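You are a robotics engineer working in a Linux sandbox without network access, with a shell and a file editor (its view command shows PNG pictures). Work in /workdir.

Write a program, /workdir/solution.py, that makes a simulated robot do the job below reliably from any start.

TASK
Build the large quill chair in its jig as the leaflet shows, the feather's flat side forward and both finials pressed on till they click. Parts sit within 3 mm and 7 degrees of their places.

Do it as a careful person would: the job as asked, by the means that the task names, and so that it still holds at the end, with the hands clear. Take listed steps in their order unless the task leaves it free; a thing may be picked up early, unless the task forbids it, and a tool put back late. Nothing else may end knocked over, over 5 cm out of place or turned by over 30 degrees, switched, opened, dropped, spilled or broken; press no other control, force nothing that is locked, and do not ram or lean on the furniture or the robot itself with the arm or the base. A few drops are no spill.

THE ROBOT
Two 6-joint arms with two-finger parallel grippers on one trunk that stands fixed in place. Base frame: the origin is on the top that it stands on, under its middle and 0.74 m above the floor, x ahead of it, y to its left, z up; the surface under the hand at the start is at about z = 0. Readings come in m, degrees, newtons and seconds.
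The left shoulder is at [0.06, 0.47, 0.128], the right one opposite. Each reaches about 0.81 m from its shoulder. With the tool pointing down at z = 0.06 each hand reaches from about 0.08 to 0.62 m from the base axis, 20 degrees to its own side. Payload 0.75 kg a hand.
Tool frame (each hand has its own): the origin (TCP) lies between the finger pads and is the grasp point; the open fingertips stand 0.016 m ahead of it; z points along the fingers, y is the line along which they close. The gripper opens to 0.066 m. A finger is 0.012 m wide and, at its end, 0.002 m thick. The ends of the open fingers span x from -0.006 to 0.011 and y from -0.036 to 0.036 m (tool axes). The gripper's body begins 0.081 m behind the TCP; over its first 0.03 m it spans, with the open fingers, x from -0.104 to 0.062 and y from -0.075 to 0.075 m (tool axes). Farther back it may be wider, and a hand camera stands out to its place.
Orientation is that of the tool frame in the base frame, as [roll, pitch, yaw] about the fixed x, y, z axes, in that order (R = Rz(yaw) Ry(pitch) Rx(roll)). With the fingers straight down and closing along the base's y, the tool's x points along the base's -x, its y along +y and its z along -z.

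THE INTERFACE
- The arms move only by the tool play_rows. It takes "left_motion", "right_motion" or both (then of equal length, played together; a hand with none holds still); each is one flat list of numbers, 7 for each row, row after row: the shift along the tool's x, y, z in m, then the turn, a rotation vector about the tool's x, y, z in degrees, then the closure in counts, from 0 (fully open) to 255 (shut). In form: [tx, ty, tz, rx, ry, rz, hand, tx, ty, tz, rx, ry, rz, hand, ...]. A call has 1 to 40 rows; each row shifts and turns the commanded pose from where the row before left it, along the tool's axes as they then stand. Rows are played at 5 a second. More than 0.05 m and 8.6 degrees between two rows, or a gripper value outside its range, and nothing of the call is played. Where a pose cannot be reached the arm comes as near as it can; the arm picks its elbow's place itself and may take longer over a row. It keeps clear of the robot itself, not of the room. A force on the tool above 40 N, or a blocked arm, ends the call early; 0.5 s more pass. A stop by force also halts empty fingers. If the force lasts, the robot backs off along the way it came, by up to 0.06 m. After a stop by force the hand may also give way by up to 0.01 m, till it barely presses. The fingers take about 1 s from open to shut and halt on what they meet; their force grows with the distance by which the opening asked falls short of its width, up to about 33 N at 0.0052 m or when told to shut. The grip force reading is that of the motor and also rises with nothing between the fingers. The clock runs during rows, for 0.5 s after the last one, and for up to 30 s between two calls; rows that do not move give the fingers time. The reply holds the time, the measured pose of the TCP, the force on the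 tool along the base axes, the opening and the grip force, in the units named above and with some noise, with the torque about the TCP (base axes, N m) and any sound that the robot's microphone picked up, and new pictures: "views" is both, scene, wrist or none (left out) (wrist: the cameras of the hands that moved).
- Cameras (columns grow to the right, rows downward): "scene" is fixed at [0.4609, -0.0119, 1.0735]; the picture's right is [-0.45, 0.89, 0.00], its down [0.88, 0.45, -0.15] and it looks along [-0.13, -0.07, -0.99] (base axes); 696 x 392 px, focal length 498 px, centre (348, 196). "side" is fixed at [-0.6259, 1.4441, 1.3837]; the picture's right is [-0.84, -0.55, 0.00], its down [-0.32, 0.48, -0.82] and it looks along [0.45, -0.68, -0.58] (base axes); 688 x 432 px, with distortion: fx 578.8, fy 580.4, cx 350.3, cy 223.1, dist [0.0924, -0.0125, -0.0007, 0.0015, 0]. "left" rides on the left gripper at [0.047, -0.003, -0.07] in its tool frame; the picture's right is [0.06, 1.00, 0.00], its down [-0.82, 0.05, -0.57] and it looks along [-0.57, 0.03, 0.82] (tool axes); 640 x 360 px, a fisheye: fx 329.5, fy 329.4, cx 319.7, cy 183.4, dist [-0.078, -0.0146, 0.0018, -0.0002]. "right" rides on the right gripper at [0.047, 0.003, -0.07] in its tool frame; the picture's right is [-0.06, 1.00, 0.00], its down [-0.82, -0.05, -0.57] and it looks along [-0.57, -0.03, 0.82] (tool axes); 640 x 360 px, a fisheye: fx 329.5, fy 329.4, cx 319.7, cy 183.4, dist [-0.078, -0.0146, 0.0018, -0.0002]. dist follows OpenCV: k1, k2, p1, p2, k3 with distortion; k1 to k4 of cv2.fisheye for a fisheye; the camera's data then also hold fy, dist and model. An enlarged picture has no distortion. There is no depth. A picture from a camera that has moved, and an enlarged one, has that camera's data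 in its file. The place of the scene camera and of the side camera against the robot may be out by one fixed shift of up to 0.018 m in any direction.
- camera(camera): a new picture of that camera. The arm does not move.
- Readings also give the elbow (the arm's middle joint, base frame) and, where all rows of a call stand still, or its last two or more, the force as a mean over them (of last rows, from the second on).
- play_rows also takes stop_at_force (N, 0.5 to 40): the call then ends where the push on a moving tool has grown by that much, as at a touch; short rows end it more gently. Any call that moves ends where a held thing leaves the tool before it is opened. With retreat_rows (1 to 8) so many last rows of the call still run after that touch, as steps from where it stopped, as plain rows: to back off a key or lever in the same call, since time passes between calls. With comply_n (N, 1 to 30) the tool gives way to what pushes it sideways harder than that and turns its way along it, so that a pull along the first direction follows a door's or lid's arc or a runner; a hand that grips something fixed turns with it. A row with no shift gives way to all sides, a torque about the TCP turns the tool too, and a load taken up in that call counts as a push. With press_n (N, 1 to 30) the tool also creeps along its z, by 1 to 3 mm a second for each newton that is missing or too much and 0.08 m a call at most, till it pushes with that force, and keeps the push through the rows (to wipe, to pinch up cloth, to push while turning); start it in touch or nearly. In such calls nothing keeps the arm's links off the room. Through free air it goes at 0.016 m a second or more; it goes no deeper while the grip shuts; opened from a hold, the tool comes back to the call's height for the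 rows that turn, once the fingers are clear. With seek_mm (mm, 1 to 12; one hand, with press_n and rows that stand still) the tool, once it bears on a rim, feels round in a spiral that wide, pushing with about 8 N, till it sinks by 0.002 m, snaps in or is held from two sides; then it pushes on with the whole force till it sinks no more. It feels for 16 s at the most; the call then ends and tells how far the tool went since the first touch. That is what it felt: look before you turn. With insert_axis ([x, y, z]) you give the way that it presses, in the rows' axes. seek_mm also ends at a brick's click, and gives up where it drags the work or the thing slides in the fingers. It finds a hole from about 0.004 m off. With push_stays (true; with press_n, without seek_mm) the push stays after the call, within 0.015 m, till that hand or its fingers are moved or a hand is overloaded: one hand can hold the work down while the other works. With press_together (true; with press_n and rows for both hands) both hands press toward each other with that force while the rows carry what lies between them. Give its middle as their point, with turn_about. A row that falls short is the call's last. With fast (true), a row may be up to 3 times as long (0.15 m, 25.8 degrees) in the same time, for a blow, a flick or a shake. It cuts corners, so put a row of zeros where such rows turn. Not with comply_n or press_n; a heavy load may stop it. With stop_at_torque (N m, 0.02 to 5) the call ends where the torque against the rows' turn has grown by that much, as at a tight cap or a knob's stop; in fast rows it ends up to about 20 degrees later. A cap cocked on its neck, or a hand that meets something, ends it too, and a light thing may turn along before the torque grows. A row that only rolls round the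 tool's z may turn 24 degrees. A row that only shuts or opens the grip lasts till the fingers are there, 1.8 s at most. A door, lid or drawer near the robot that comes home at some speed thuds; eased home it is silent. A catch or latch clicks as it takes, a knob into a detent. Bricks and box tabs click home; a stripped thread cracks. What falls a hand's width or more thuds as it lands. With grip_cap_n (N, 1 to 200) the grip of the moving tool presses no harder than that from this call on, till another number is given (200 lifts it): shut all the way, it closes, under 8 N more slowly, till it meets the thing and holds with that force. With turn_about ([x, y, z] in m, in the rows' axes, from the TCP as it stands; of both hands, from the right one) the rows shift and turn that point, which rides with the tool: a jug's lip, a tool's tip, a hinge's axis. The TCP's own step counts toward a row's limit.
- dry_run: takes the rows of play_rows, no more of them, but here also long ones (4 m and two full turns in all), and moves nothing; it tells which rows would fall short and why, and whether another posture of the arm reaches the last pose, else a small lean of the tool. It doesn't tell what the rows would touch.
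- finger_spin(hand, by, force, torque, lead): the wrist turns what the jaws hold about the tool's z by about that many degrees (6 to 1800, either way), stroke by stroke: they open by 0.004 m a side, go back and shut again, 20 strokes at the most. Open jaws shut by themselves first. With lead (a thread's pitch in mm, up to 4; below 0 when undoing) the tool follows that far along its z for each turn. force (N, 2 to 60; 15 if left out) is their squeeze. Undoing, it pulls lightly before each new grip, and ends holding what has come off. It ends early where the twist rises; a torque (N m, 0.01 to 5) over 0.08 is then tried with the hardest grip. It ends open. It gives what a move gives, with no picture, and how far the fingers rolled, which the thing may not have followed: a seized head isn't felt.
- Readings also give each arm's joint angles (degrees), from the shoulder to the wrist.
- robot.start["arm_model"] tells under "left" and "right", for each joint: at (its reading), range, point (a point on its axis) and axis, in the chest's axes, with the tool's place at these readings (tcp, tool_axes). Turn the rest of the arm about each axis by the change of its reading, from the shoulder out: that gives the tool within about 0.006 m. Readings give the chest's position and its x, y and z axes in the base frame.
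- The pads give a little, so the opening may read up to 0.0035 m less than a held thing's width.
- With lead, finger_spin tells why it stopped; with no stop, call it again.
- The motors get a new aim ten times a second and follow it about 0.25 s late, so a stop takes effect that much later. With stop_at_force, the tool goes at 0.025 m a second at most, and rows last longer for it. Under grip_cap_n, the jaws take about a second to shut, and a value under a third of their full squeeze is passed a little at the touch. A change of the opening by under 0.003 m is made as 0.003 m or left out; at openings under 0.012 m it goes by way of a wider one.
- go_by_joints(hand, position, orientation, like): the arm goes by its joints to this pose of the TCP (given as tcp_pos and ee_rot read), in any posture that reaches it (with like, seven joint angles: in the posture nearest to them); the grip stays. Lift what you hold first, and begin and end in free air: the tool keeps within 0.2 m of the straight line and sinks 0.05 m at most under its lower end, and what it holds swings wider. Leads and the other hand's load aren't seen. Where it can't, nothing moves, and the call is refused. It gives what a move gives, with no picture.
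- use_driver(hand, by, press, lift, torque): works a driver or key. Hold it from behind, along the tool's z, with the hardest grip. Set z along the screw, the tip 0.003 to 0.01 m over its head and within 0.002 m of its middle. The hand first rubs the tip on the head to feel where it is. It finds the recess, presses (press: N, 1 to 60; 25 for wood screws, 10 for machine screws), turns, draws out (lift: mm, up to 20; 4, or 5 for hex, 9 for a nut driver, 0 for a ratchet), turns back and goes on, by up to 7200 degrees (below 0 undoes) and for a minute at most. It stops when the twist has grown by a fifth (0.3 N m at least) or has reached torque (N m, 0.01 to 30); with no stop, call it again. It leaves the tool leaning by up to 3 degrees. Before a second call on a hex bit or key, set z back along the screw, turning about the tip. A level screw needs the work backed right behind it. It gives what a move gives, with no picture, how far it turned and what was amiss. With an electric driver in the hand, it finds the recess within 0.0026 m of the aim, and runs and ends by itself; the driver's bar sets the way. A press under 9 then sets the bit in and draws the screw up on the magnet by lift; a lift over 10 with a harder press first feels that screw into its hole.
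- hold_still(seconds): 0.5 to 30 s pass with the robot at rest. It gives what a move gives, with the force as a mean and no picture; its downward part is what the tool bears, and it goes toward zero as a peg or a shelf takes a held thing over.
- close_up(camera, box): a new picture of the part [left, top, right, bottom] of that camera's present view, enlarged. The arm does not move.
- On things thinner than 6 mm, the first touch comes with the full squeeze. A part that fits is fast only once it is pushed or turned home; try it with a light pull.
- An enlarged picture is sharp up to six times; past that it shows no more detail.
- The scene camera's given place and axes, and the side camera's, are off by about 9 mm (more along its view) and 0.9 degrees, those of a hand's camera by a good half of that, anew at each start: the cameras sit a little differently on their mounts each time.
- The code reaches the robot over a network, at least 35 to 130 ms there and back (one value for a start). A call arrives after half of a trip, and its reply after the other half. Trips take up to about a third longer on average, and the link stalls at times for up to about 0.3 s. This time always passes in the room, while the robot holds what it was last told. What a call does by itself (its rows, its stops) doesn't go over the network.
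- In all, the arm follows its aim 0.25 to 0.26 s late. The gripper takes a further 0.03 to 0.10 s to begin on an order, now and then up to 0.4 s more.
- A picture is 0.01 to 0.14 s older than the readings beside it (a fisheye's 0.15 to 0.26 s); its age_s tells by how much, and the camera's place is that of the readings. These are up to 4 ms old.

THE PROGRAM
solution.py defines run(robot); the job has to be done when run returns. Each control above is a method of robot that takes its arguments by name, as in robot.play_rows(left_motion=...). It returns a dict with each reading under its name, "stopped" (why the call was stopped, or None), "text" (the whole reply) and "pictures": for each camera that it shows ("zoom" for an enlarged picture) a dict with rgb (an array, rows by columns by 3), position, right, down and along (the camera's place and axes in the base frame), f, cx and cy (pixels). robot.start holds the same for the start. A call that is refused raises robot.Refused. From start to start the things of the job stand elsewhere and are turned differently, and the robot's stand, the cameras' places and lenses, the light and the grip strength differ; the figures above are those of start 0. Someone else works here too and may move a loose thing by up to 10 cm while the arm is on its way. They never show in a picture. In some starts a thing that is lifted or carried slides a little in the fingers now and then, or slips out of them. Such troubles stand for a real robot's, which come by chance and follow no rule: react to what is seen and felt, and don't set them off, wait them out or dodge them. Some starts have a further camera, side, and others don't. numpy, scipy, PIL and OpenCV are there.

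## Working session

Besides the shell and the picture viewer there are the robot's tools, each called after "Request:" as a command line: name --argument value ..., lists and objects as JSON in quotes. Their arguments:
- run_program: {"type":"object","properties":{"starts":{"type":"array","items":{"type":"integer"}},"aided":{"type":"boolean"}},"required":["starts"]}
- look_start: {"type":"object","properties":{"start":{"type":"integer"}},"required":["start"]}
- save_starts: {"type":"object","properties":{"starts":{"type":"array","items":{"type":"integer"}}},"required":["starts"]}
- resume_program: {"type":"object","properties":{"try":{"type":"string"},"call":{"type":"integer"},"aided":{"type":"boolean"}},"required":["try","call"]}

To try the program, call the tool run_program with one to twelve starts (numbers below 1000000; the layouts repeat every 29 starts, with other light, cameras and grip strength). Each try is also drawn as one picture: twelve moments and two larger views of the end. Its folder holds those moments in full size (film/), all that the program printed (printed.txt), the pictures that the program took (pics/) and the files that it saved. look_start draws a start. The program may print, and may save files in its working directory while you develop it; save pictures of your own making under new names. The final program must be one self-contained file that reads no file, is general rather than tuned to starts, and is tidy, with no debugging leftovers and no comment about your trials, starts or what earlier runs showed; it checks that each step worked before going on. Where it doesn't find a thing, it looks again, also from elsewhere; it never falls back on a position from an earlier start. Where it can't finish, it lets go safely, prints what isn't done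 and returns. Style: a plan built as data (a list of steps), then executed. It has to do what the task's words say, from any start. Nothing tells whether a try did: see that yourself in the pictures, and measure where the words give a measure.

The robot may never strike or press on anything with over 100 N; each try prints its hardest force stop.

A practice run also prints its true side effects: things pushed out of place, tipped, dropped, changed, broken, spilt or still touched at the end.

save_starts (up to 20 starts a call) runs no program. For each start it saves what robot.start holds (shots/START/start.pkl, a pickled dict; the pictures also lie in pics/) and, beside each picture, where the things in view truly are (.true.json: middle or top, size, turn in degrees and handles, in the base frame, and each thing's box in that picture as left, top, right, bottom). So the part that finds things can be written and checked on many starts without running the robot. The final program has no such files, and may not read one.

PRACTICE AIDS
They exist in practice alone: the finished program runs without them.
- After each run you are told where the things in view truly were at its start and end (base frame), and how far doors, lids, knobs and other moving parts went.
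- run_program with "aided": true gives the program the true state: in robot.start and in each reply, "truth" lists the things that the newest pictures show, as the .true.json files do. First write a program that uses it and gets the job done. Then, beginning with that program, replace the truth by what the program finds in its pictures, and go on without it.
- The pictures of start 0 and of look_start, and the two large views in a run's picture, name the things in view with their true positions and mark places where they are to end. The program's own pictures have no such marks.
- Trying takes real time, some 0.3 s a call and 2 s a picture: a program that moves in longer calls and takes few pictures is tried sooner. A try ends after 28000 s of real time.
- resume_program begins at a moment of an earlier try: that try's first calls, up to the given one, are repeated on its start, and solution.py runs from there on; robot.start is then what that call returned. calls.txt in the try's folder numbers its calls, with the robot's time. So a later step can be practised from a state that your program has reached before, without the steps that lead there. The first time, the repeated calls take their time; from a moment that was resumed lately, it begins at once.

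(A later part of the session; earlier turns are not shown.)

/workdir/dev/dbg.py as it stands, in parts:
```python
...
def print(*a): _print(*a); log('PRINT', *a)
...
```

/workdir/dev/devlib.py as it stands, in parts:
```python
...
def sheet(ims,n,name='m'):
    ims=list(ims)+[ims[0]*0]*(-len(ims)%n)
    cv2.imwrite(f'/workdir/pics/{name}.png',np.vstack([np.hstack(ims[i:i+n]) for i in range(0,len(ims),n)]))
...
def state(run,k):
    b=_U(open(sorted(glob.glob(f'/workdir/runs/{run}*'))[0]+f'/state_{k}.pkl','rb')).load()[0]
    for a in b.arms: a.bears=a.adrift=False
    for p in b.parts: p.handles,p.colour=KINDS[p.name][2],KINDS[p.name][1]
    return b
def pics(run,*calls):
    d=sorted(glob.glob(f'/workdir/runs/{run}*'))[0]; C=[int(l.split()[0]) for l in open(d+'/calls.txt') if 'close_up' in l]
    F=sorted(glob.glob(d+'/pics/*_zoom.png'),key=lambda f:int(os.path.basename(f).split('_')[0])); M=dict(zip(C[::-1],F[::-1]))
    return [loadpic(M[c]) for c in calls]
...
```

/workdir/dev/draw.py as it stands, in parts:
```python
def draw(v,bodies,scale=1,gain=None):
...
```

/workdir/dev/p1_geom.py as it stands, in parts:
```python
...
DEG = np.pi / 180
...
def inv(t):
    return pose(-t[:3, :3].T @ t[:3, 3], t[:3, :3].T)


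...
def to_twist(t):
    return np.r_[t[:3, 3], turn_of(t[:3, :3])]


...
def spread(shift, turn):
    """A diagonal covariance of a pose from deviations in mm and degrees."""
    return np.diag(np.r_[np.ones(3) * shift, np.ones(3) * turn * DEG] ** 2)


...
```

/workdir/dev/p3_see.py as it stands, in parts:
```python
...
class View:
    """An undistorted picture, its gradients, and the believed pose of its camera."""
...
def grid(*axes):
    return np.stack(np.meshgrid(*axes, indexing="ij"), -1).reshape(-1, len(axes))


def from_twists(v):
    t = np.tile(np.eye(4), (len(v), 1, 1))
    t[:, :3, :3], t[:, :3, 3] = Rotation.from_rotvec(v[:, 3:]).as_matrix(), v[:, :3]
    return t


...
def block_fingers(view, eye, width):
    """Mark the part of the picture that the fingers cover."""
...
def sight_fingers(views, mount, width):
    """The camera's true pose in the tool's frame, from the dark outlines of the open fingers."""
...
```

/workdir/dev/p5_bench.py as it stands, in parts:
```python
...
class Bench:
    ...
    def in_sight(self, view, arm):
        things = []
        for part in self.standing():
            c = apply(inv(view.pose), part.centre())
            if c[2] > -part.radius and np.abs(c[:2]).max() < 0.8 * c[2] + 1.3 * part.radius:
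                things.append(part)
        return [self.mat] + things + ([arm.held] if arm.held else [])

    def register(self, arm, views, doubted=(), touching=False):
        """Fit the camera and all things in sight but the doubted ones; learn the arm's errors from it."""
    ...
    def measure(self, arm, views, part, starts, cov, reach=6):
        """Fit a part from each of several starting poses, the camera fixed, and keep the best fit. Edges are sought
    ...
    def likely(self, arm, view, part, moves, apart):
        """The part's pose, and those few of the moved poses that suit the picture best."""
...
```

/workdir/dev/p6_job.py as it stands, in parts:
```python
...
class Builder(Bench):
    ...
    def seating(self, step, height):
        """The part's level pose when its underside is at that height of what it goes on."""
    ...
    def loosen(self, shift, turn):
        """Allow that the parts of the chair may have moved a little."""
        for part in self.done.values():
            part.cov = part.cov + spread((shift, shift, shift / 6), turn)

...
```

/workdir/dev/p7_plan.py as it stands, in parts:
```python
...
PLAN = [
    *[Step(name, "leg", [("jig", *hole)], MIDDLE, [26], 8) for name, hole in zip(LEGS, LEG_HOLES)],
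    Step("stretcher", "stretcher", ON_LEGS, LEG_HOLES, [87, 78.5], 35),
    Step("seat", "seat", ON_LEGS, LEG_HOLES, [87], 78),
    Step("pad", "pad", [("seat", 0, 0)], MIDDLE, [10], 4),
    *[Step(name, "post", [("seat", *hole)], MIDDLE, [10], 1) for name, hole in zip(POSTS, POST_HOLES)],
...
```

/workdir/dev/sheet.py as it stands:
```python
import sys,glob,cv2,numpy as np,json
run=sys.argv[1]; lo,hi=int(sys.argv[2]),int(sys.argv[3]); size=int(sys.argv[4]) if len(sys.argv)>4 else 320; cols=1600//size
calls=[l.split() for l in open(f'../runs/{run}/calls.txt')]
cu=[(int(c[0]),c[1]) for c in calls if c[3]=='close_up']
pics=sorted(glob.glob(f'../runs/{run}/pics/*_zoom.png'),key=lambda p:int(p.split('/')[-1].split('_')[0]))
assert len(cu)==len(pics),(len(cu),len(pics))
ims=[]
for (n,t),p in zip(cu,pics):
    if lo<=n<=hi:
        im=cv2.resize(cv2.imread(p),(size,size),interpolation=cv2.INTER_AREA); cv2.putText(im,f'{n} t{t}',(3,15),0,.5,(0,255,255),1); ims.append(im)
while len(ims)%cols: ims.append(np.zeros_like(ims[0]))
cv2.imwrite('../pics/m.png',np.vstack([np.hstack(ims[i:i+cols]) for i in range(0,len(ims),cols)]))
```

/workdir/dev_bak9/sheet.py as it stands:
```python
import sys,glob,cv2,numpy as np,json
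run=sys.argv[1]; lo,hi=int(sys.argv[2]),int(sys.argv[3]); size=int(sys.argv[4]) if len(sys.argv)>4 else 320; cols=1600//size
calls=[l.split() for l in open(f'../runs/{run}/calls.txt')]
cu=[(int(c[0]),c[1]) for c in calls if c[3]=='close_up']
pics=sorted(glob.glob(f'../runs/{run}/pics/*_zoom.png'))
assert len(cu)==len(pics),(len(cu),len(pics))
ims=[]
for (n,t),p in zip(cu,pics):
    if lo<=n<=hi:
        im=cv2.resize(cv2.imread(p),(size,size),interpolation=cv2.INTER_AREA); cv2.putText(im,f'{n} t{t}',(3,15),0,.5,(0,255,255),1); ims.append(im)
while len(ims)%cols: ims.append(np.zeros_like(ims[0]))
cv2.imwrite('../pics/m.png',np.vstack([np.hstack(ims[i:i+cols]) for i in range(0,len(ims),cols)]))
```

Request:
run_program --starts '[856143,892174,904159,916168]'

```text
start 856143: the program ran to its end; ended at 1627 s after 728 calls; force stops 0; side effects: none; picture: runs/064_start856143/film.png
truly, at the start (base frame, m): swan quill leg middle [0.455, 0.17, 0.054], turned -90.0 degrees; swan quill leg middle [0.455, 0.122, 0.054], turned -90.0 degrees; swan quill leg middle [0.455, 0.074, 0.054], turned -90.0 degrees; swan quill leg middle [0.455, 0.026, 0.054], turned -90.0 degrees; quill stretcher frame middle [0.35, 0.035, 0.023], turned -90.0 degrees; maple seat frame middle [0.288, 0.184, 0.022], turned 60.0 degrees; long quill post middle [0.465, -0.286, 0.08], turned -90.0 degrees; long quill post middle [0.465, -0.398, 0.08], turned -90.0 degrees; maple back rail middle [0.38, -0.3, 0.023], turned -90.0 degrees; feather splat middle [0.465, -0.339, 0.055], turned -90.0 degrees; arched crest rail middle [0.485, -0.199, 0.02], turned 80.0 degrees; drop-in seat pad middle [0.285, -0.497, 0.019], turned 55.0 degrees; brass finial middle [0.327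, -0.406, 0.017], turned -71.0 degrees; brass finial middle [0.411, -0.399, 0.017], turned -67.0 degrees; weighted chair jig middle [0.325, -0.13, 0.023], turned -90.0 degrees; chair job board middle [0.36, -0.13, 0.014], turned -90.0 degrees
truly, at the end (base frame, m): swan quill leg middle [0.353, -0.162, 0.061], turned -91.0 degrees; swan quill leg middle [0.298, -0.163, 0.061], turned -105.0 degrees; swan quill leg middle [0.352, -0.098, 0.061], turned -106.0 degrees; swan quill leg middle [0.298, -0.099, 0.061], turned -103.0 degrees; quill stretcher frame middle [0.325, -0.131, 0.057], turned -90.0 degrees; maple seat frame middle [0.33, -0.13, 0.101], turned -90.0 degrees; long quill post middle [0.367, -0.094, 0.163], turned -47.0 degrees; long quill post middle [0.368, -0.166, 0.163], turned -52.0 degrees; maple back rail middle [0.367, -0.13, 0.129], turned -90.0 degrees; feather splat middle [0.367, -0.127, 0.166], turned -90.0 degrees; arched crest rail middle [0.367, -0.13, 0.22], turned 91.0 degrees; drop-in seat pad middle [0.325, -0.13, 0.109], turned -179.0 degrees; brass finial middle [0.368, -0.166, 0.232], turned -146.0 degrees; brass finial middle [0.367, -0.094, 0.232], turned 27.0 degrees; teal t-shirt middle [0.303, 0.395, 0.034], its own corners (two of the hem, then the upper outer ends) [[0.372, 0.395, 0.002], [0.316, 0.395, 0.001], [0.275, 0.489, 0.001], [0.362, 0.313, 0.005]], the middle of its top edge [0.212, 0.4, 0.002], 21% lying open; yellow duster middle [0.384, -0.645, 0.016], its own corners [[0.398, -0.672, 0.001], [0.309, -0.639, 0.001], [0.392, -0.696, 0.021], [0.52, -0.68, 0.001]], 28% lying open
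back rail: there is no way to take the rail
back rail: there is no way to take the rail
first finial: the finial is not where it was
The chair is built.

start 892174: the program ran to its end; ended at 1110 s after 524 calls; force stops 0; side effects: none; picture: runs/064_start892174/film.png
truly, at the start (base frame, m): swan quill leg middle [0.455, 0.32, 0.054], turned -90.0 degrees; swan quill leg middle [0.455, 0.272, 0.054], turned -90.0 degrees; swan quill leg middle [0.455, 0.224, 0.054], turned -90.0 degrees; swan quill leg middle [0.455, 0.176, 0.054], turned -90.0 degrees; quill stretcher frame middle [0.35, 0.185, 0.023], turned -90.0 degrees; maple seat frame middle [0.53, 0.359, 0.014], turned -100.0 degrees; long quill post middle [0.465, -0.136, 0.08], turned -90.0 degrees; long quill post middle [0.465, -0.248, 0.08], turned -90.0 degrees; maple back rail middle [0.38, -0.15, 0.023], turned -90.0 degrees; feather splat middle [0.465, -0.189, 0.055], turned -90.0 degrees; arched crest rail middle [0.448, -0.027, 0.02], turned 75.0 degrees; drop-in seat pad middle [0.288, -0.265, 0.019], turned -54.0 degrees; brass finial middle [0.428, -0.261, 0.017], turned -41.0 degrees; brass finial middle [0.471, -0.334, 0.017], turned -39.0 degrees; weighted chair jig middle [0.325, 0.02, 0.023], turned -90.0 degrees; chair job board middle [0.36, 0.02, 0.014], turned -90.0 degrees
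truly, at the end (base frame, m): swan quill leg middle [0.352, -0.012, 0.061], turned -119.0 degrees; swan quill leg middle [0.298, -0.011, 0.061], turned -119.0 degrees; swan quill leg middle [0.352, 0.053, 0.061], turned -117.0 degrees; swan quill leg middle [0.298, 0.053, 0.061], turned -104.0 degrees; quill stretcher frame middle [0.325, 0.021, 0.057], turned -90.0 degrees; maple seat frame middle [0.33, 0.02, 0.101], turned -90.0 degrees; long quill post middle [0.366, 0.057, 0.163], turned -22.0 degrees; long quill post middle [0.367, -0.015, 0.163], turned -80.0 degrees; maple back rail middle [0.367, 0.021, 0.129], turned -90.0 degrees; feather splat middle [0.367, 0.023, 0.166], turned -89.0 degrees; arched crest rail middle [0.366, 0.021, 0.22], turned 91.0 degrees; drop-in seat pad middle [0.324, 0.021, 0.109], turned 0.0 degrees; brass finial middle [0.366, 0.057, 0.232], turned -117.0 degrees; brass finial middle [0.367, -0.015, 0.232], turned -115.0 degrees; teal t-shirt middle [0.303, 0.545, 0.034], its own corners (two of the hem, then the upper outer ends) [[0.372, 0.545, 0.002], [0.316, 0.545, 0.001], [0.275, 0.639, 0.001], [0.362, 0.463, 0.005]], the middle of its top edge [0.212, 0.55, 0.002], 21% lying open; yellow duster middle [0.384, -0.495, 0.016], its own corners [[0.398, -0.522, 0.001], [0.309, -0.489, 0.001], [0.392, -0.546, 0.021], [0.52, -0.53, 0.001]], 28% lying open
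The chair is built.

start 904159: the program ran to its end; ended at 1190 s after 589 calls; force stops 0; side effects: none; picture: runs/064_start904159/film.png
truly, at the start (base frame, m): swan quill leg middle [0.455, 0.17, 0.054], turned -90.0 degrees; swan quill leg middle [0.455, 0.122, 0.054], turned -90.0 degrees; swan quill leg middle [0.455, 0.074, 0.054], turned -90.0 degrees; swan quill leg middle [0.455, 0.026, 0.054], turned -90.0 degrees; quill stretcher frame middle [0.35, 0.035, 0.023], turned -90.0 degrees; maple seat frame middle [0.479, 0.26, 0.015], turned 80.0 degrees; long quill post middle [0.465, -0.286, 0.08], turned -90.0 degrees; long quill post middle [0.465, -0.398, 0.08], turned -90.0 degrees; maple back rail middle [0.38, -0.3, 0.023], turned -90.0 degrees; feather splat middle [0.465, -0.339, 0.055], turned -90.0 degrees; arched crest rail middle [0.506, -0.152, 0.02], turned -94.0 degrees; drop-in seat pad middle [0.234, -0.358, 0.019], turned 104.0 degrees; brass finial middle [0.402, -0.392, 0.017], turned -175.0 degrees; brass finial middle [0.353, -0.435, 0.017], turned -54.0 degrees; teal t-shirt middle [0.304, 0.395, 0.034], its own corners (two of the hem, then the upper outer ends) [[0.373, 0.395, 0.002], [0.316, 0.395, 0.001], [0.275, 0.489, 0.001], [0.363, 0.313, 0.005]], the middle of its top edge [0.213, 0.4, 0.002], 21% lying open; weighted chair jig middle [0.325, -0.13, 0.023], turned -90.0 degrees
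truly, at the end (base frame, m): swan quill leg middle [0.352, -0.162, 0.061], turned -25.0 degrees; swan quill leg middle [0.298, -0.163, 0.061], turned -108.0 degrees; swan quill leg middle [0.352, -0.098, 0.061], turned -107.0 degrees; swan quill leg middle [0.298, -0.099, 0.061], turned -107.0 degrees; quill stretcher frame middle [0.325, -0.131, 0.057], turned -90.0 degrees; maple seat frame middle [0.33, -0.13, 0.101], turned -90.0 degrees; long quill post middle [0.367, -0.094, 0.163], turned -30.0 degrees; long quill post middle [0.367, -0.166, 0.163], turned -59.0 degrees; maple back rail middle [0.367, -0.13, 0.129], turned -90.0 degrees; feather splat middle [0.367, -0.127, 0.166], turned -86.0 degrees; arched crest rail middle [0.367, -0.13, 0.22], turned -89.0 degrees; drop-in seat pad middle [0.324, -0.13, 0.109], turned -180.0 degrees; brass finial middle [0.367, -0.166, 0.232], turned -144.0 degrees; brass finial middle [0.367, -0.094, 0.232], turned -119.0 degrees; teal t-shirt middle [0.304, 0.395, 0.034], its own corners (two of the hem, then the upper outer ends) [[0.373, 0.395, 0.002], [0.316, 0.395, 0.001], [0.275, 0.489, 0.001], [0.363, 0.313, 0.005]], the middle of its top edge [0.213, 0.4, 0.002], 21% lying open; yellow duster middle [0.384, -0.645, 0.016], its own corners [[0.398, -0.673, 0.001], [0.309, -0.639, 0.001], [0.391, -0.696, 0.021], [0.52, -0.68, 0.001]], 28% lying open
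The chair is built.

start 916168: the program ran to its end; ended at 1073 s after 533 calls; force stops 0; side effects: none; picture: runs/064_start916168/film.png
truly, at the start (base frame, m): swan quill leg middle [0.455, 0.22, 0.054], turned -90.0 degrees; swan quill leg middle [0.455, 0.172, 0.054], turned -90.0 degrees; swan quill leg middle [0.455, 0.124, 0.054], turned -90.0 degrees; swan quill leg middle [0.455, 0.076, 0.054], turned -90.0 degrees; quill stretcher frame middle [0.35, 0.085, 0.023], turned -90.0 degrees; maple seat frame middle [0.339, 0.265, 0.022], turned -117.0 degrees; long quill post middle [0.465, -0.236, 0.08], turned -90.0 degrees; long quill post middle [0.465, -0.348, 0.08], turned -90.0 degrees; maple back rail middle [0.38, -0.25, 0.023], turned -90.0 degrees; feather splat middle [0.465, -0.289, 0.055], turned -90.0 degrees; arched crest rail middle [0.33, -0.25, 0.028], turned -90.0 degrees; drop-in seat pad middle [0.46, -0.448, 0.019], turned 165.0 degrees; brass finial middle [0.341, -0.378, 0.017], turned -106.0 degrees; brass finial middle [0.332, -0.466, 0.017], turned 129.0 degrees; teal t-shirt middle [0.304, 0.445, 0.034], its own corners (two of the hem, then the upper outer ends) [[0.373, 0.445, 0.002], [0.316, 0.445, 0.001], [0.275, 0.539, 0.001], [0.363, 0.363, 0.005]], the middle of its top edge [0.213, 0.45, 0.002], 21% lying open; weighted chair jig middle [0.325, -0.08, 0.023], turned -90.0 degrees
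truly, at the end (base frame, m): swan quill leg middle [0.351, -0.111, 0.061], turned -94.0 degrees; swan quill leg middle [0.297, -0.111, 0.061], turned -120.0 degrees; swan quill leg middle [0.351, -0.047, 0.061], turned -106.0 degrees; swan quill leg middle [0.297, -0.047, 0.061], turned -104.0 degrees; quill stretcher frame middle [0.325, -0.079, 0.057], turned -90.0 degrees; maple seat frame middle [0.329, -0.079, 0.101], turned -90.0 degrees; long quill post middle [0.366, -0.042, 0.163], turned -49.0 degrees; long quill post middle [0.366, -0.114, 0.163], turned -60.0 degrees; maple back rail middle [0.366, -0.078, 0.129], turned -90.0 degrees; feather splat middle [0.366, -0.075, 0.166], turned -87.0 degrees; arched crest rail middle [0.366, -0.079, 0.22], turned -90.0 degrees; drop-in seat pad middle [0.324, -0.078, 0.109], turned -90.0 degrees; brass finial middle [0.366, -0.114, 0.232], turned -145.0 degrees; brass finial middle [0.366, -0.042, 0.232], turned -116.0 degrees; teal t-shirt middle [0.304, 0.445, 0.034], its own corners (two of the hem, then the upper outer ends) [[0.373, 0.445, 0.002], [0.316, 0.445, 0.001], [0.275, 0.539, 0.001], [0.363, 0.363, 0.005]], the middle of its top edge [0.213, 0.45, 0.002], 21% lying open; yellow duster middle [0.384, -0.595, 0.016], its own corners [[0.398, -0.623, 0.001], [0.309, -0.589, 0.001], [0.391, -0.646, 0.021], [0.52, -0.63, 0.001]], 28% lying open
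The chair is built.
```

Request:
run_program --starts '[902979,918876,938752,954650]'

```text
start 902979: the program ran to its end; ended at 1276 s after 589 calls; force stops 0; side effects: none; picture: runs/065_start902979/film.png
truly, at the start (base frame, m): swan quill leg middle [0.455, 0.32, 0.054], turned -90.0 degrees; swan quill leg middle [0.455, 0.272, 0.054], turned -90.0 degrees; swan quill leg middle [0.455, 0.224, 0.054], turned -90.0 degrees; swan quill leg middle [0.455, 0.176, 0.054], turned -90.0 degrees; quill stretcher frame middle [0.35, 0.185, 0.023], turned -90.0 degrees; maple seat frame middle [0.331, 0.306, 0.023], turned -112.0 degrees; long quill post middle [0.465, -0.136, 0.08], turned -90.0 degrees; long quill post middle [0.465, -0.248, 0.08], turned -90.0 degrees; maple back rail middle [0.38, -0.15, 0.023], turned -90.0 degrees; feather splat middle [0.465, -0.189, 0.055], turned -90.0 degrees; arched crest rail middle [0.33, -0.15, 0.028], turned -90.0 degrees; drop-in seat pad middle [0.317, -0.278, 0.019], turned -18.0 degrees; brass finial middle [0.415, -0.304, 0.017], turned -148.0 degrees; brass finial middle [0.385, -0.293, 0.017], turned 3.0 degrees; weighted chair jig middle [0.325, 0.02, 0.023], turned -90.0 degrees; chair job board middle [0.36, 0.02, 0.014], turned -90.0 degrees
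truly, at the end (base frame, m): swan quill leg middle [0.352, -0.011, 0.061], turned -140.0 degrees; swan quill leg middle [0.298, -0.011, 0.061], turned -118.0 degrees; swan quill leg middle [0.352, 0.053, 0.061], turned -118.0 degrees; swan quill leg middle [0.298, 0.053, 0.061], turned -118.0 degrees; quill stretcher frame middle [0.325, 0.021, 0.057], turned -90.0 degrees; maple seat frame middle [0.329, 0.021, 0.101], turned -90.0 degrees; long quill post middle [0.366, 0.057, 0.163], turned -28.0 degrees; long quill post middle [0.367, -0.015, 0.163], turned -66.0 degrees; maple back rail middle [0.367, 0.021, 0.129], turned -90.0 degrees; feather splat middle [0.367, 0.024, 0.166], turned -90.0 degrees; arched crest rail middle [0.366, 0.021, 0.22], turned -90.0 degrees; drop-in seat pad middle [0.324, 0.021, 0.109], turned 0.0 degrees; brass finial middle [0.367, -0.015, 0.232], turned -131.0 degrees; brass finial middle [0.366, 0.057, 0.232], turned -115.0 degrees; teal t-shirt middle [0.303, 0.545, 0.034], its own corners (two of the hem, then the upper outer ends) [[0.372, 0.545, 0.002], [0.316, 0.545, 0.001], [0.275, 0.639, 0.001], [0.362, 0.463, 0.005]], the middle of its top edge [0.212, 0.55, 0.002], 21% lying open; yellow duster middle [0.384, -0.495, 0.016], its own corners [[0.398, -0.522, 0.001], [0.309, -0.489, 0.001], [0.392, -0.546, 0.021], [0.52, -0.53, 0.001]], 28% lying open
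The chair is built.

start 918876: the program ran to its end; ended at 1407 s after 689 calls; force stops 0; side effects: none; picture: runs/065_start918876/film.png
truly, at the start (base frame, m): swan quill leg middle [0.455, 0.17, 0.054], turned -90.0 degrees; swan quill leg middle [0.455, 0.122, 0.054], turned -90.0 degrees; swan quill leg middle [0.455, 0.074, 0.054], turned -90.0 degrees; swan quill leg middle [0.455, 0.026, 0.054], turned -90.0 degrees; quill stretcher frame middle [0.35, 0.035, 0.023], turned -90.0 degrees; maple seat frame middle [0.29, 0.18, 0.022], turned -160.0 degrees; long quill post middle [0.465, -0.286, 0.08], turned -90.0 degrees; long quill post middle [0.465, -0.398, 0.08], turned -90.0 degrees; maple back rail middle [0.38, -0.3, 0.023], turned -90.0 degrees; feather splat middle [0.465, -0.339, 0.055], turned -90.0 degrees; arched crest rail middle [0.441, -0.084, 0.02], turned 112.0 degrees; drop-in seat pad middle [0.435, -0.505, 0.019], turned -112.0 degrees; brass finial middle [0.328, -0.468, 0.017], turned 112.0 degrees; brass finial middle [0.33, -0.559, 0.007], turned -136.0 degrees; teal t-shirt middle [0.303, 0.395, 0.034], its own corners (two of the hem, then the upper outer ends) [[0.372, 0.395, 0.002], [0.316, 0.395, 0.001], [0.275, 0.489, 0.001], [0.362, 0.313, 0.005]], the middle of its top edge [0.212, 0.4, 0.002], 21% lying open; yellow duster middle [0.384, -0.645, 0.016], its own corners [[0.398, -0.672, 0.001], [0.309, -0.639, 0.001], [0.392, -0.696, 0.021], [0.52, -0.68, 0.001]], 28% lying open
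truly, at the end (base frame, m): swan quill leg middle [0.35, -0.159, 0.061], turned -16.0 degrees; swan quill leg middle [0.296, -0.159, 0.061], turned -149.0 degrees; swan quill leg middle [0.351, -0.095, 0.061], turned -107.0 degrees; swan quill leg middle [0.297, -0.095, 0.061], turned -119.0 degrees; quill stretcher frame middle [0.324, -0.127, 0.057], turned -90.0 degrees; maple seat frame middle [0.328, -0.127, 0.101], turned -90.0 degrees; long quill post middle [0.365, -0.091, 0.163], turned -107.0 degrees; long quill post middle [0.365, -0.163, 0.163], turned 1.0 degrees; maple back rail middle [0.366, -0.127, 0.129], turned -90.0 degrees; feather splat middle [0.366, -0.124, 0.166], turned -89.0 degrees; arched crest rail middle [0.365, -0.127, 0.22], turned 90.0 degrees; drop-in seat pad middle [0.323, -0.126, 0.109], turned 0.0 degrees; brass finial middle [0.365, -0.091, 0.232], turned -117.0 degrees; brass finial middle [0.365, -0.163, 0.232], turned 106.0 degrees; teal t-shirt middle [0.303, 0.395, 0.034], its own corners (two of the hem, then the upper outer ends) [[0.372, 0.395, 0.002], [0.316, 0.395, 0.001], [0.275, 0.489, 0.001], [0.362, 0.313, 0.005]], the middle of its top edge [0.212, 0.4, 0.002], 21% lying open; yellow duster middle [0.384, -0.645, 0.016], its own corners [[0.398, -0.672, 0.001], [0.309, -0.639, 0.001], [0.392, -0.696, 0.021], [0.52, -0.68, 0.001]], 28% lying open
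second finial: the finial does not go in
The chair is built.

start 938752: the program ran to its end; ended at 1107 s after 548 calls; force stops 0; side effects: none; picture: runs/065_start938752/film.png
truly, at the start (base frame, m): swan quill leg middle [0.455, 0.22, 0.054], turned -90.0 degrees; swan quill leg middle [0.455, 0.172, 0.054], turned -90.0 degrees; swan quill leg middle [0.455, 0.124, 0.054], turned -90.0 degrees; swan quill leg middle [0.455, 0.076, 0.054], turned -90.0 degrees; quill stretcher frame middle [0.35, 0.085, 0.023], turned -90.0 degrees; maple seat frame middle [0.304, 0.23, 0.023], turned -7.0 degrees; long quill post middle [0.465, -0.236, 0.08], turned -90.0 degrees; long quill post middle [0.465, -0.348, 0.08], turned -90.0 degrees; maple back rail middle [0.38, -0.25, 0.023], turned -90.0 degrees; feather splat middle [0.465, -0.289, 0.055], turned -90.0 degrees; arched crest rail middle [0.473, -0.106, 0.02], turned 158.0 degrees; drop-in seat pad middle [0.305, -0.43, 0.019], turned 8.0 degrees; brass finial middle [0.505, -0.428, 0.017], turned -86.0 degrees; brass finial middle [0.354, -0.338, 0.017], turned 108.0 degrees; teal t-shirt middle [0.303, 0.445, 0.034], its own corners (two of the hem, then the upper outer ends) [[0.372, 0.445, 0.002], [0.316, 0.445, 0.001], [0.275, 0.539, 0.001], [0.362, 0.363, 0.005]], the middle of its top edge [0.212, 0.45, 0.002], 21% lying open; yellow duster middle [0.384, -0.595, 0.016], its own corners [[0.398, -0.622, 0.001], [0.309, -0.589, 0.001], [0.392, -0.646, 0.021], [0.52, -0.63, 0.001]], 28% lying open
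truly, at the end (base frame, m): swan quill leg middle [0.351, -0.11, 0.061], turned -105.0 degrees; swan quill leg middle [0.297, -0.11, 0.061], turned -120.0 degrees; swan quill leg middle [0.351, -0.046, 0.061], turned -106.0 degrees; swan quill leg middle [0.297, -0.046, 0.061], turned -105.0 degrees; quill stretcher frame middle [0.324, -0.078, 0.057], turned -90.0 degrees; maple seat frame middle [0.329, -0.078, 0.101], turned -90.0 degrees; long quill post middle [0.366, -0.042, 0.163], turned -38.0 degrees; long quill post middle [0.366, -0.114, 0.163], turned -16.0 degrees; maple back rail middle [0.366, -0.078, 0.129], turned -90.0 degrees; feather splat middle [0.366, -0.075, 0.166], turned -90.0 degrees; arched crest rail middle [0.366, -0.078, 0.22], turned 90.0 degrees; drop-in seat pad middle [0.324, -0.078, 0.109], turned 90.0 degrees; brass finial middle [0.366, -0.114, 0.232], turned -146.0 degrees; brass finial middle [0.366, -0.042, 0.232], turned -117.0 degrees; teal t-shirt middle [0.303, 0.445, 0.034], its own corners (two of the hem, then the upper outer ends) [[0.372, 0.445, 0.002], [0.316, 0.445, 0.001], [0.275, 0.539, 0.001], [0.362, 0.363, 0.005]], the middle of its top edge [0.212, 0.45, 0.002], 21% lying open; yellow duster middle [0.384, -0.595, 0.016], its own corners [[0.398, -0.622, 0.001], [0.309, -0.589, 0.001], [0.392, -0.646, 0.021], [0.52, -0.63, 0.001]], 28% lying open
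The chair is built.

start 954650: the program ran to its end; ended at 2018 s after 945 calls; force stops 0; side effects: none; picture: runs/065_start954650/film.png
truly, at the start (base frame, m): swan quill leg middle [0.455, 0.32, 0.054], turned -90.0 degrees; swan quill leg middle [0.455, 0.272, 0.054], turned -90.0 degrees; swan quill leg middle [0.455, 0.224, 0.054], turned -90.0 degrees; swan quill leg middle [0.455, 0.176, 0.054], turned -90.0 degrees; quill stretcher frame middle [0.35, 0.185, 0.023], turned -90.0 degrees; maple seat frame middle [0.29, 0.378, 0.02], turned -169.0 degrees; long quill post middle [0.465, -0.136, 0.08], turned -90.0 degrees; long quill post middle [0.465, -0.248, 0.08], turned -90.0 degrees; maple back rail middle [0.38, -0.15, 0.023], turned -90.0 degrees; feather splat middle [0.465, -0.189, 0.055], turned -90.0 degrees; arched crest rail middle [0.435, 0.016, 0.02], turned 54.0 degrees; drop-in seat pad middle [0.499, -0.345, 0.019], turned -110.0 degrees; brass finial middle [0.51, -0.23, 0.017], turned -154.0 degrees; brass finial middle [0.296, -0.363, 0.017], turned 107.0 degrees; weighted chair jig middle [0.325, 0.02, 0.023], turned -90.0 degrees; chair job board middle [0.36, 0.02, 0.014], turned -90.0 degrees
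truly, at the end (base frame, m): swan quill leg middle [0.352, -0.012, 0.061], turned -137.0 degrees; swan quill leg middle [0.298, -0.012, 0.061], turned -118.0 degrees; swan quill leg middle [0.352, 0.052, 0.061], turned -116.0 degrees; swan quill leg middle [0.298, 0.052, 0.061], turned -117.0 degrees; quill stretcher frame middle [0.325, 0.02, 0.057], turned -90.0 degrees; maple seat frame middle [0.33, 0.02, 0.101], turned -90.0 degrees; long quill post middle [0.367, 0.056, 0.163], turned -38.0 degrees; long quill post middle [0.367, -0.016, 0.163], turned -43.0 degrees; maple back rail middle [0.367, 0.021, 0.129], turned -91.0 degrees; feather splat middle [0.367, 0.024, 0.166], turned -96.0 degrees; arched crest rail middle [0.435, 0.016, 0.02], turned 54.0 degrees; drop-in seat pad middle [0.325, 0.02, 0.109], turned -90.0 degrees; brass finial middle [0.51, -0.23, 0.017], turned -154.0 degrees; brass finial middle [0.295, -0.363, 0.017], turned 107.0 degrees; teal t-shirt middle [0.304, 0.545, 0.034], its own corners (two of the hem, then the upper outer ends) [[0.373, 0.545, 0.002], [0.316, 0.545, 0.001], [0.275, 0.639, 0.001], [0.363, 0.463, 0.005]], the middle of its top edge [0.213, 0.55, 0.002], 21% lying open; yellow duster middle [0.384, -0.495, 0.016], its own corners [[0.398, -0.523, 0.001], [0.309, -0.489, 0.001], [0.391, -0.546, 0.021], [0.52, -0.53, 0.001]], 28% lying open
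feather: the feather is not seen in its place
feather: the feather is not to be found
feather: the feather is not to be found
feather: the feather is not to be found
feather: the feather is not to be found
feather: the feather is not to be found
feather: the feather is not to be found
Stopped: the feather could not be fitted.
Not done: feather, crest, first finial, second finial.
```

View /workdir/runs/064_start856143/film.png

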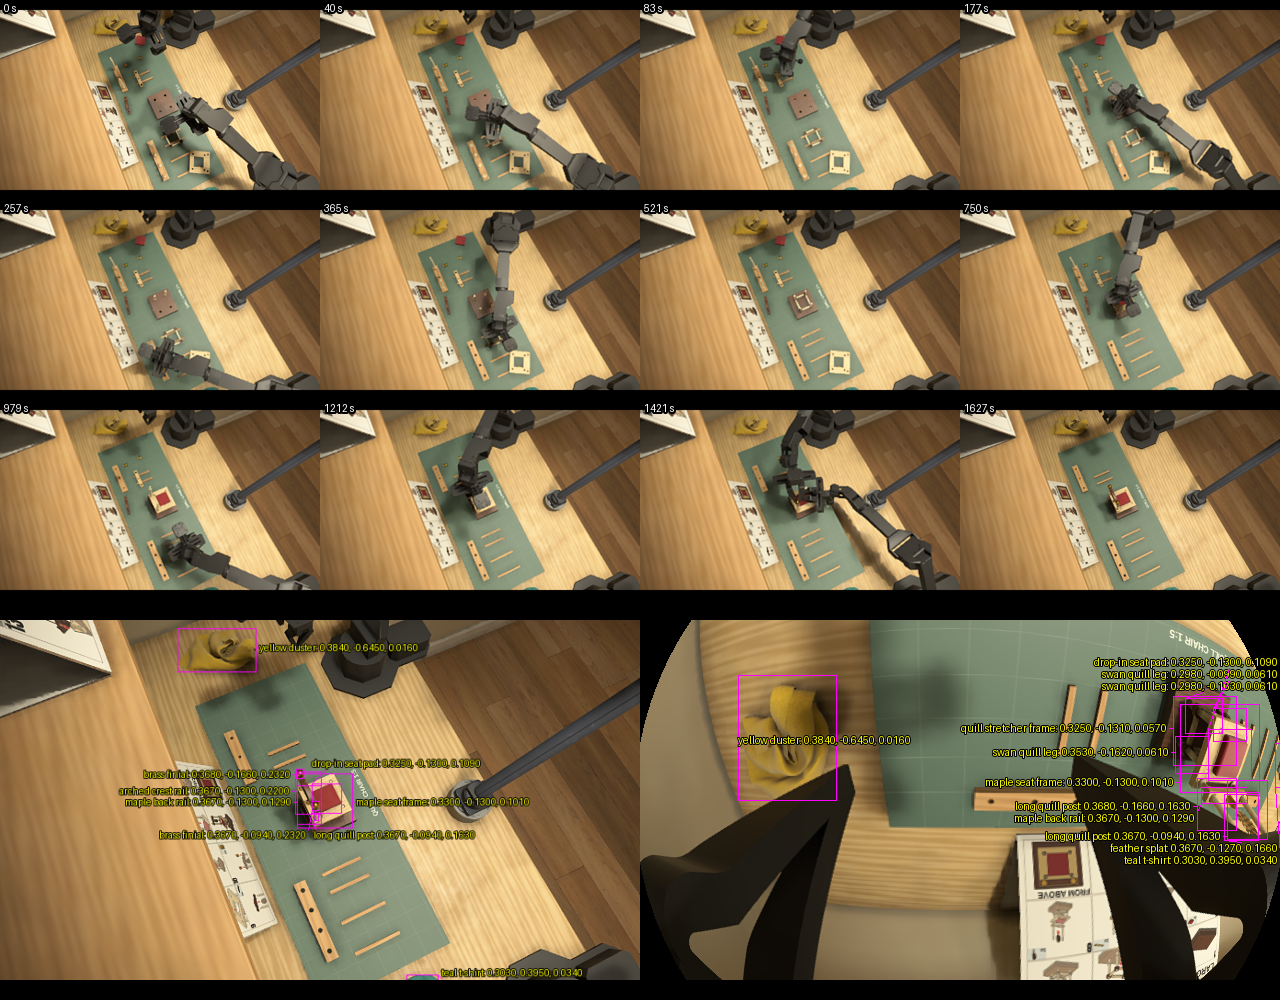

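```bash
cd /workdir/dev; python - <<'E'
calls=[l.split() for l in open('../runs/065_start954650/calls.txt')]
print(len(calls)); print([(c[0],c[1]) for c in calls[380:470:6]])
E
python sheet.py 065_start954650 385 470 260
```

```text
945
[('381', '776.9'), ('387', '795.3'), ('393', '804.3'), ('399', '821.0'), ('405', '828.7'), ('411', '837.5'), ('417', '849.7'), ('423', '862.0'), ('429', '871.7'), ('435', '885.1'), ('441', '895.6'), ('447', '907.2'), ('453', '930.8'), ('459', '943.8'), ('465', '956.3')]
```

View /workdir/pics/m.png

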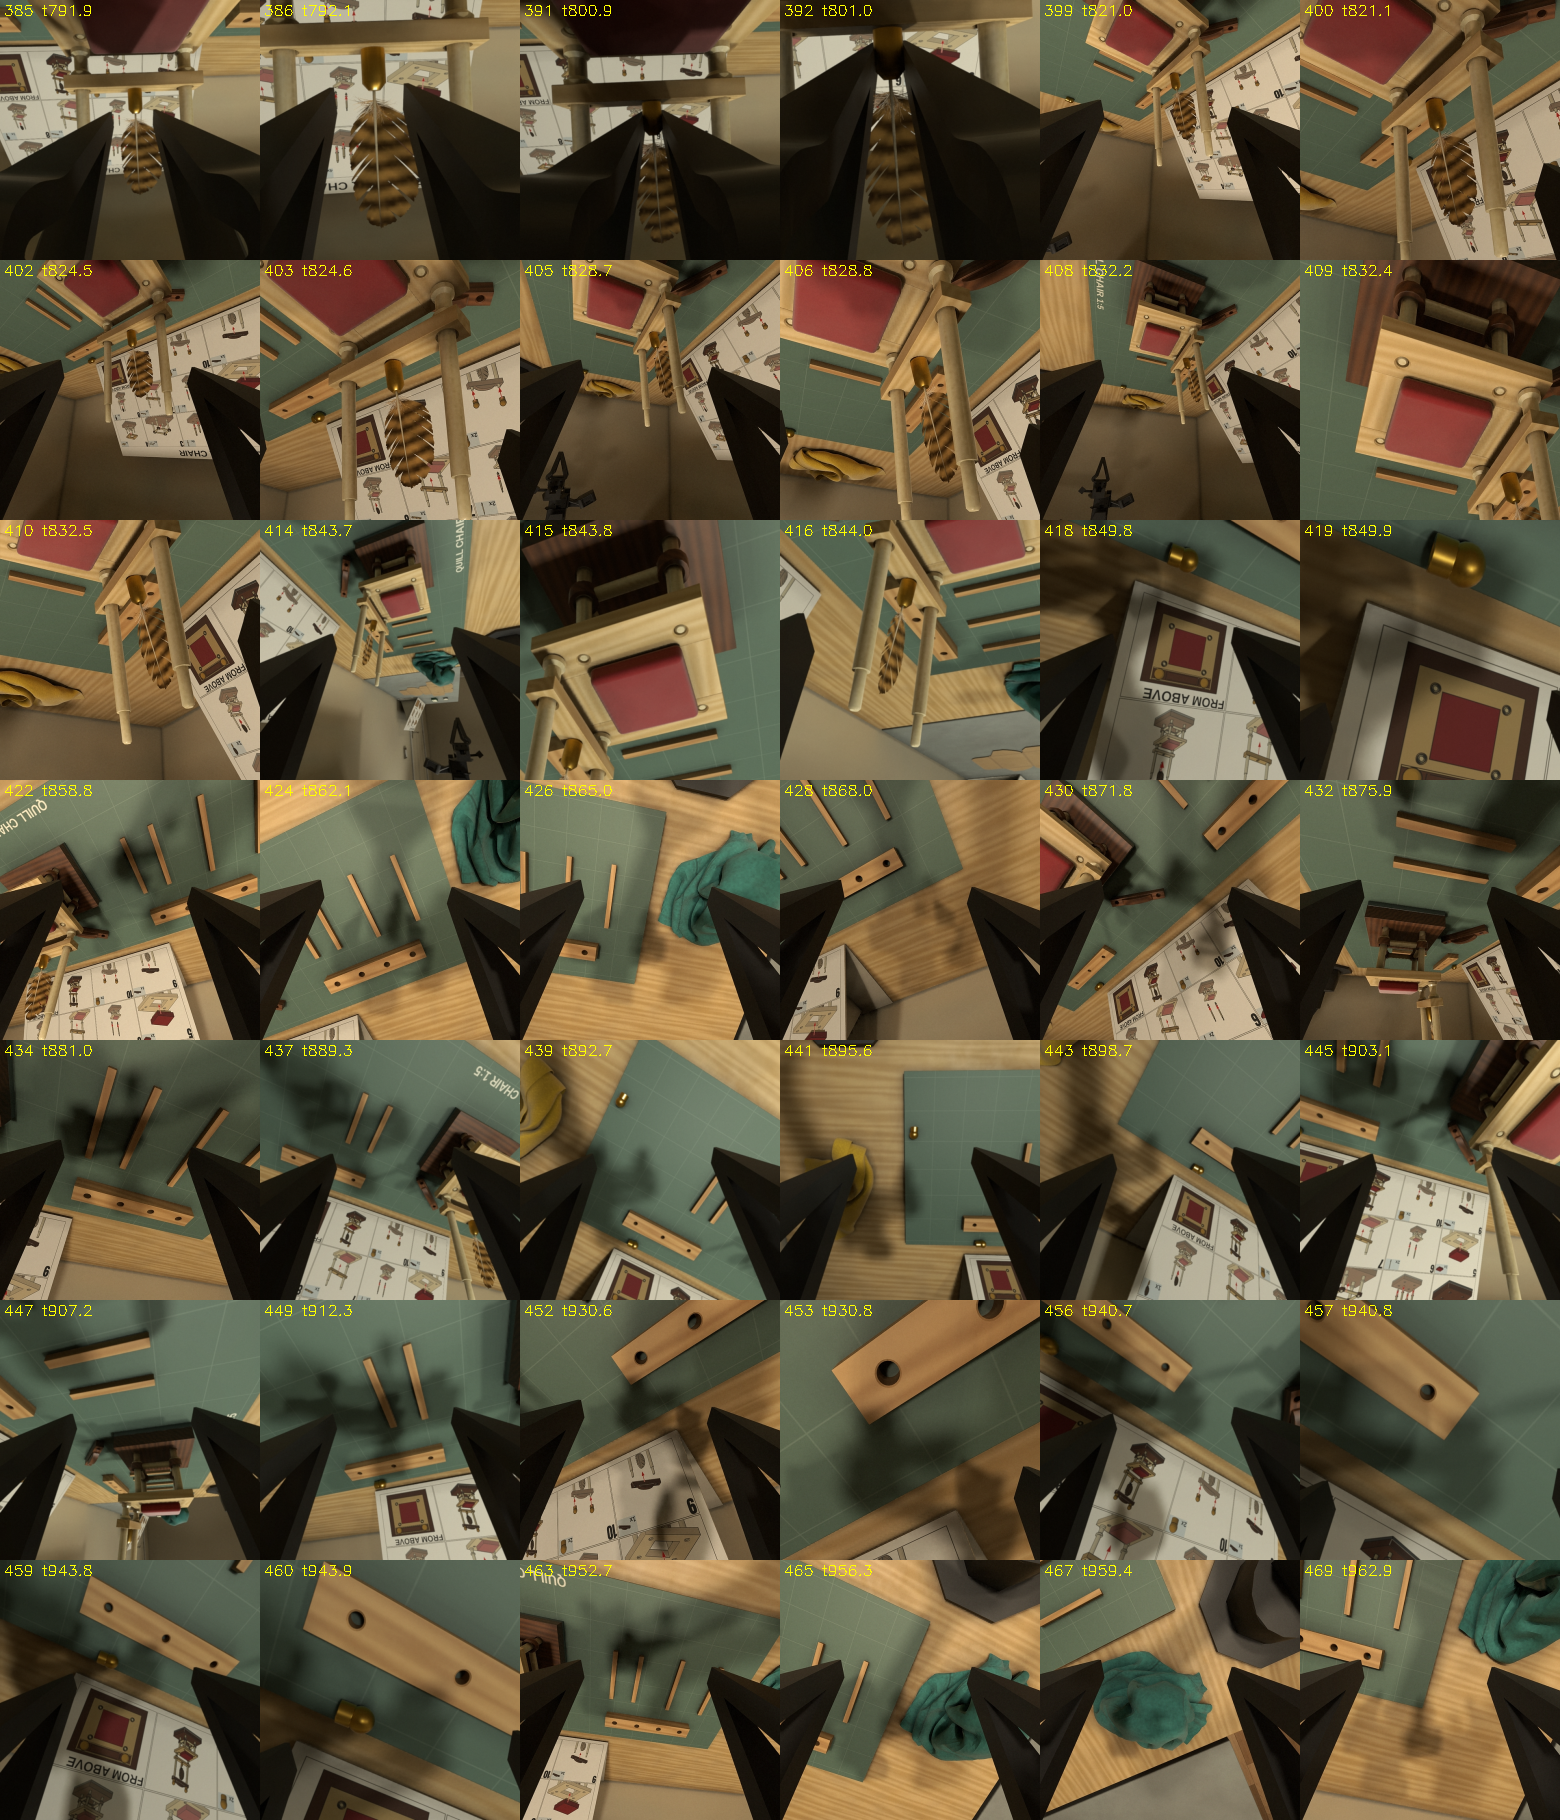

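```bash
cd /workdir/dev; cat > t26.py <<'E'
from devlib import *
import sys
def setup(run, base='058_start640037', k=11):
    b = state(base, k); d=sorted(glob.glob(f'/workdir/runs/{run}*'))[0]; C=[int(l.split()[0]) for l in open(d+'/calls.txt') if 'close_up' in l]
    for i, arm in enumerate(b.arms):
        arm.eye, sh = sight_fingers([View(p) for p in pics(run, *C[2*i:2*i+2])], arm.mount, 65.9); arm.width = 65.9; arm.sights = list(arm.sights)[:1]
        arm.learn = lambda *a: None
    for p in b.parts:
        if p not in b.done.values(): p.pose = None
    return b
def shows(b, arm, run, calls, step, part):
    b.loosen(1, 1); part.pose = b.seating(step, step.home)
    views = [View(p) for p in pics(run, *calls)]
    for v in views: block_fingers(v, arm.eye, 65.9)
    ok = b.register(arm, views, [part]); ok = b.register(arm, views, [part])
    moves = from_twists(grid([0], [0], np.arange(-6, step.gates[0] - step.home + 3, 0.7), [0], [0], np.arange(-24, 25, 4) * DEG))
    part.pose = home = b.seating(step, step.home)
    starts = b.likely(arm, views[0], part, home @ moves @ inv(home), 1.5)
    share = b.measure(arm, views, part, starts, spread((0.3, 0.3, 2), (1.5, 1.5, 8)))
    print(calls, ok, f'{share:.2f}/{part.seen} sd {part.cov[5,5]**.5/DEG:.1f}', to_twist(inv(home) @ part.pose) * [1,1,1,57.3,57.3,57.3], {p.name: round(p.share(), 2) for p in b.done.values()})
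    return views
if __name__ == '__main__':
    run = '065_start954650'; b = setup(run); step = PLAN[10]; part = b.done['feather']; ims = []
    for calls in ((399, 400), (402, 403), (405, 406)):
        v = shows(b, b.arms[0], run, calls, step, part); ims.append(draw(v[1], b.in_sight(v[1], b.arms[0])))
    sheet([cv2.resize(i, (640, 640)) for i in ims], 3)
E
python t26.py; sed -n 345,398p ../runs/065_start954650/calls.txt | tr '\n' ';'; grep -h "meas shows feather\|meas sits feather" ../runs/05[3-8]*/log.txt ../runs/060*/log.txt | awk '{print $4}' | sort | tr '\n' ' '
```

```text
(399, 400) True 0.45/158 sd 0.5 [-0.03 -0.05 -2.15  0.27  1.01 -0.63] {'jig': 0.6, 'leg': 0.0, 'stretcher': 0.0, 'seat': 0.91, 'pad': 0.88, 'post': 0.27, 'rail': 0.46, 'feather': 0.45}
(402, 403) True 0.38/169 sd 0.4 [ 0.13  0.13  1.34 -0.33  0.7  34.41] {'jig': 0.0, 'leg': 0.0, 'stretcher': 0.04, 'seat': 0.47, 'pad': 0.72, 'post': 0.81, 'rail': 0.85, 'feather': 0.38}
(405, 406) True 0.44/169 sd 0.4 [ 0.03 -0.    0.89 -0.09  0.73  0.34] {'jig': 0.57, 'leg': 0.45, 'stretcher': 0.0, 'seat': 0.46, 'pad': 0.47, 'post': 0.84, 'rail': 0.9, 'feather': 0.44}
345 699.0 s close_up;346 703.0 s play_rows;347 705.8 s play_rows;348 707.4 s play_rows;349 708.2 s play_rows;350 711.3 s play_rows;351 711.4 s close_up;352 711.5 s close_up;353 714.5 s play_rows;354 721.4 s play_rows;355 721.5 s close_up;356 721.7 s close_up;357 724.9 s play_rows;358 728.0 s play_rows;359 729.4 s play_rows;360 730.4 s play_rows;361 730.5 s close_up;362 730.6 s close_up;363 733.4 s play_rows;364 742.2 s play_rows;365 745.0 s play_rows;366 745.1 s close_up;367 745.2 s close_up;368 748.7 s play_rows;369 753.1 s play_rows;370 755.9 s play_rows;371 757.5 s play_rows;372 758.3 s play_rows;373 761.4 s play_rows;374 768.0 s play_rows;375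 772.6 s play_rows;376 774.0 s play_rows;377 774.1 s close_up;378 774.2 s close_up;379 776.7 s play_rows;380 776.8 s close_up;381 776.9 s close_up;382 783.8 s play_rows;383 785.2 s play_rows;384 791.8 s play_rows;385 791.9 s close_up;386 792.1 s close_up;387 795.3 s play_rows;388 798.4 s play_rows;389 799.8 s play_rows;390 800.8 s play_rows;391 800.9 s close_up;392 801.0 s close_up;393 804.3 s play_rows;394 805.8 s play_rows;395 806.6 s play_rows;396 809.7 s play_rows;397 816.2 s play_rows;398 820.8 s play_rows;0.09/166 0.11/116 0.15/142 0.19/148 0.22/160 0.22/165 0.32/174 0.32/175 0.33/162 0.58/173 0.66/177 0.67/169 0.67/176 0.67/177 0.67/178 0.68/169 0.68/178 0.69/171 0.69/172 0.69/173 0.69/175 0.70/173 0.70/175 0.70/176 0.70/176 0.70/178 0.70/180 0.71/169 0.71/169 0.71/171 0.71/176 0.71/177 0.71/181 0.72/173 0.72/173 0.72/177 0.72/178 0.72/179 0.73/168 0.73/169 0.73/169 0.73/170 0.73/170 0.73/172 0.73/177 0.73/178 0.73/179 0.74/169 0.74/170 0.74/170 0.74/171 0.74/176 0.74/178 0.75/175 0.75/179 0.75/179 0.76/169 0.76/169 0.76/175 0.76/177 0.76/177 0.76/178 0.76/178 0.76/180 0.77/175 0.77/175 0.77/176 
```

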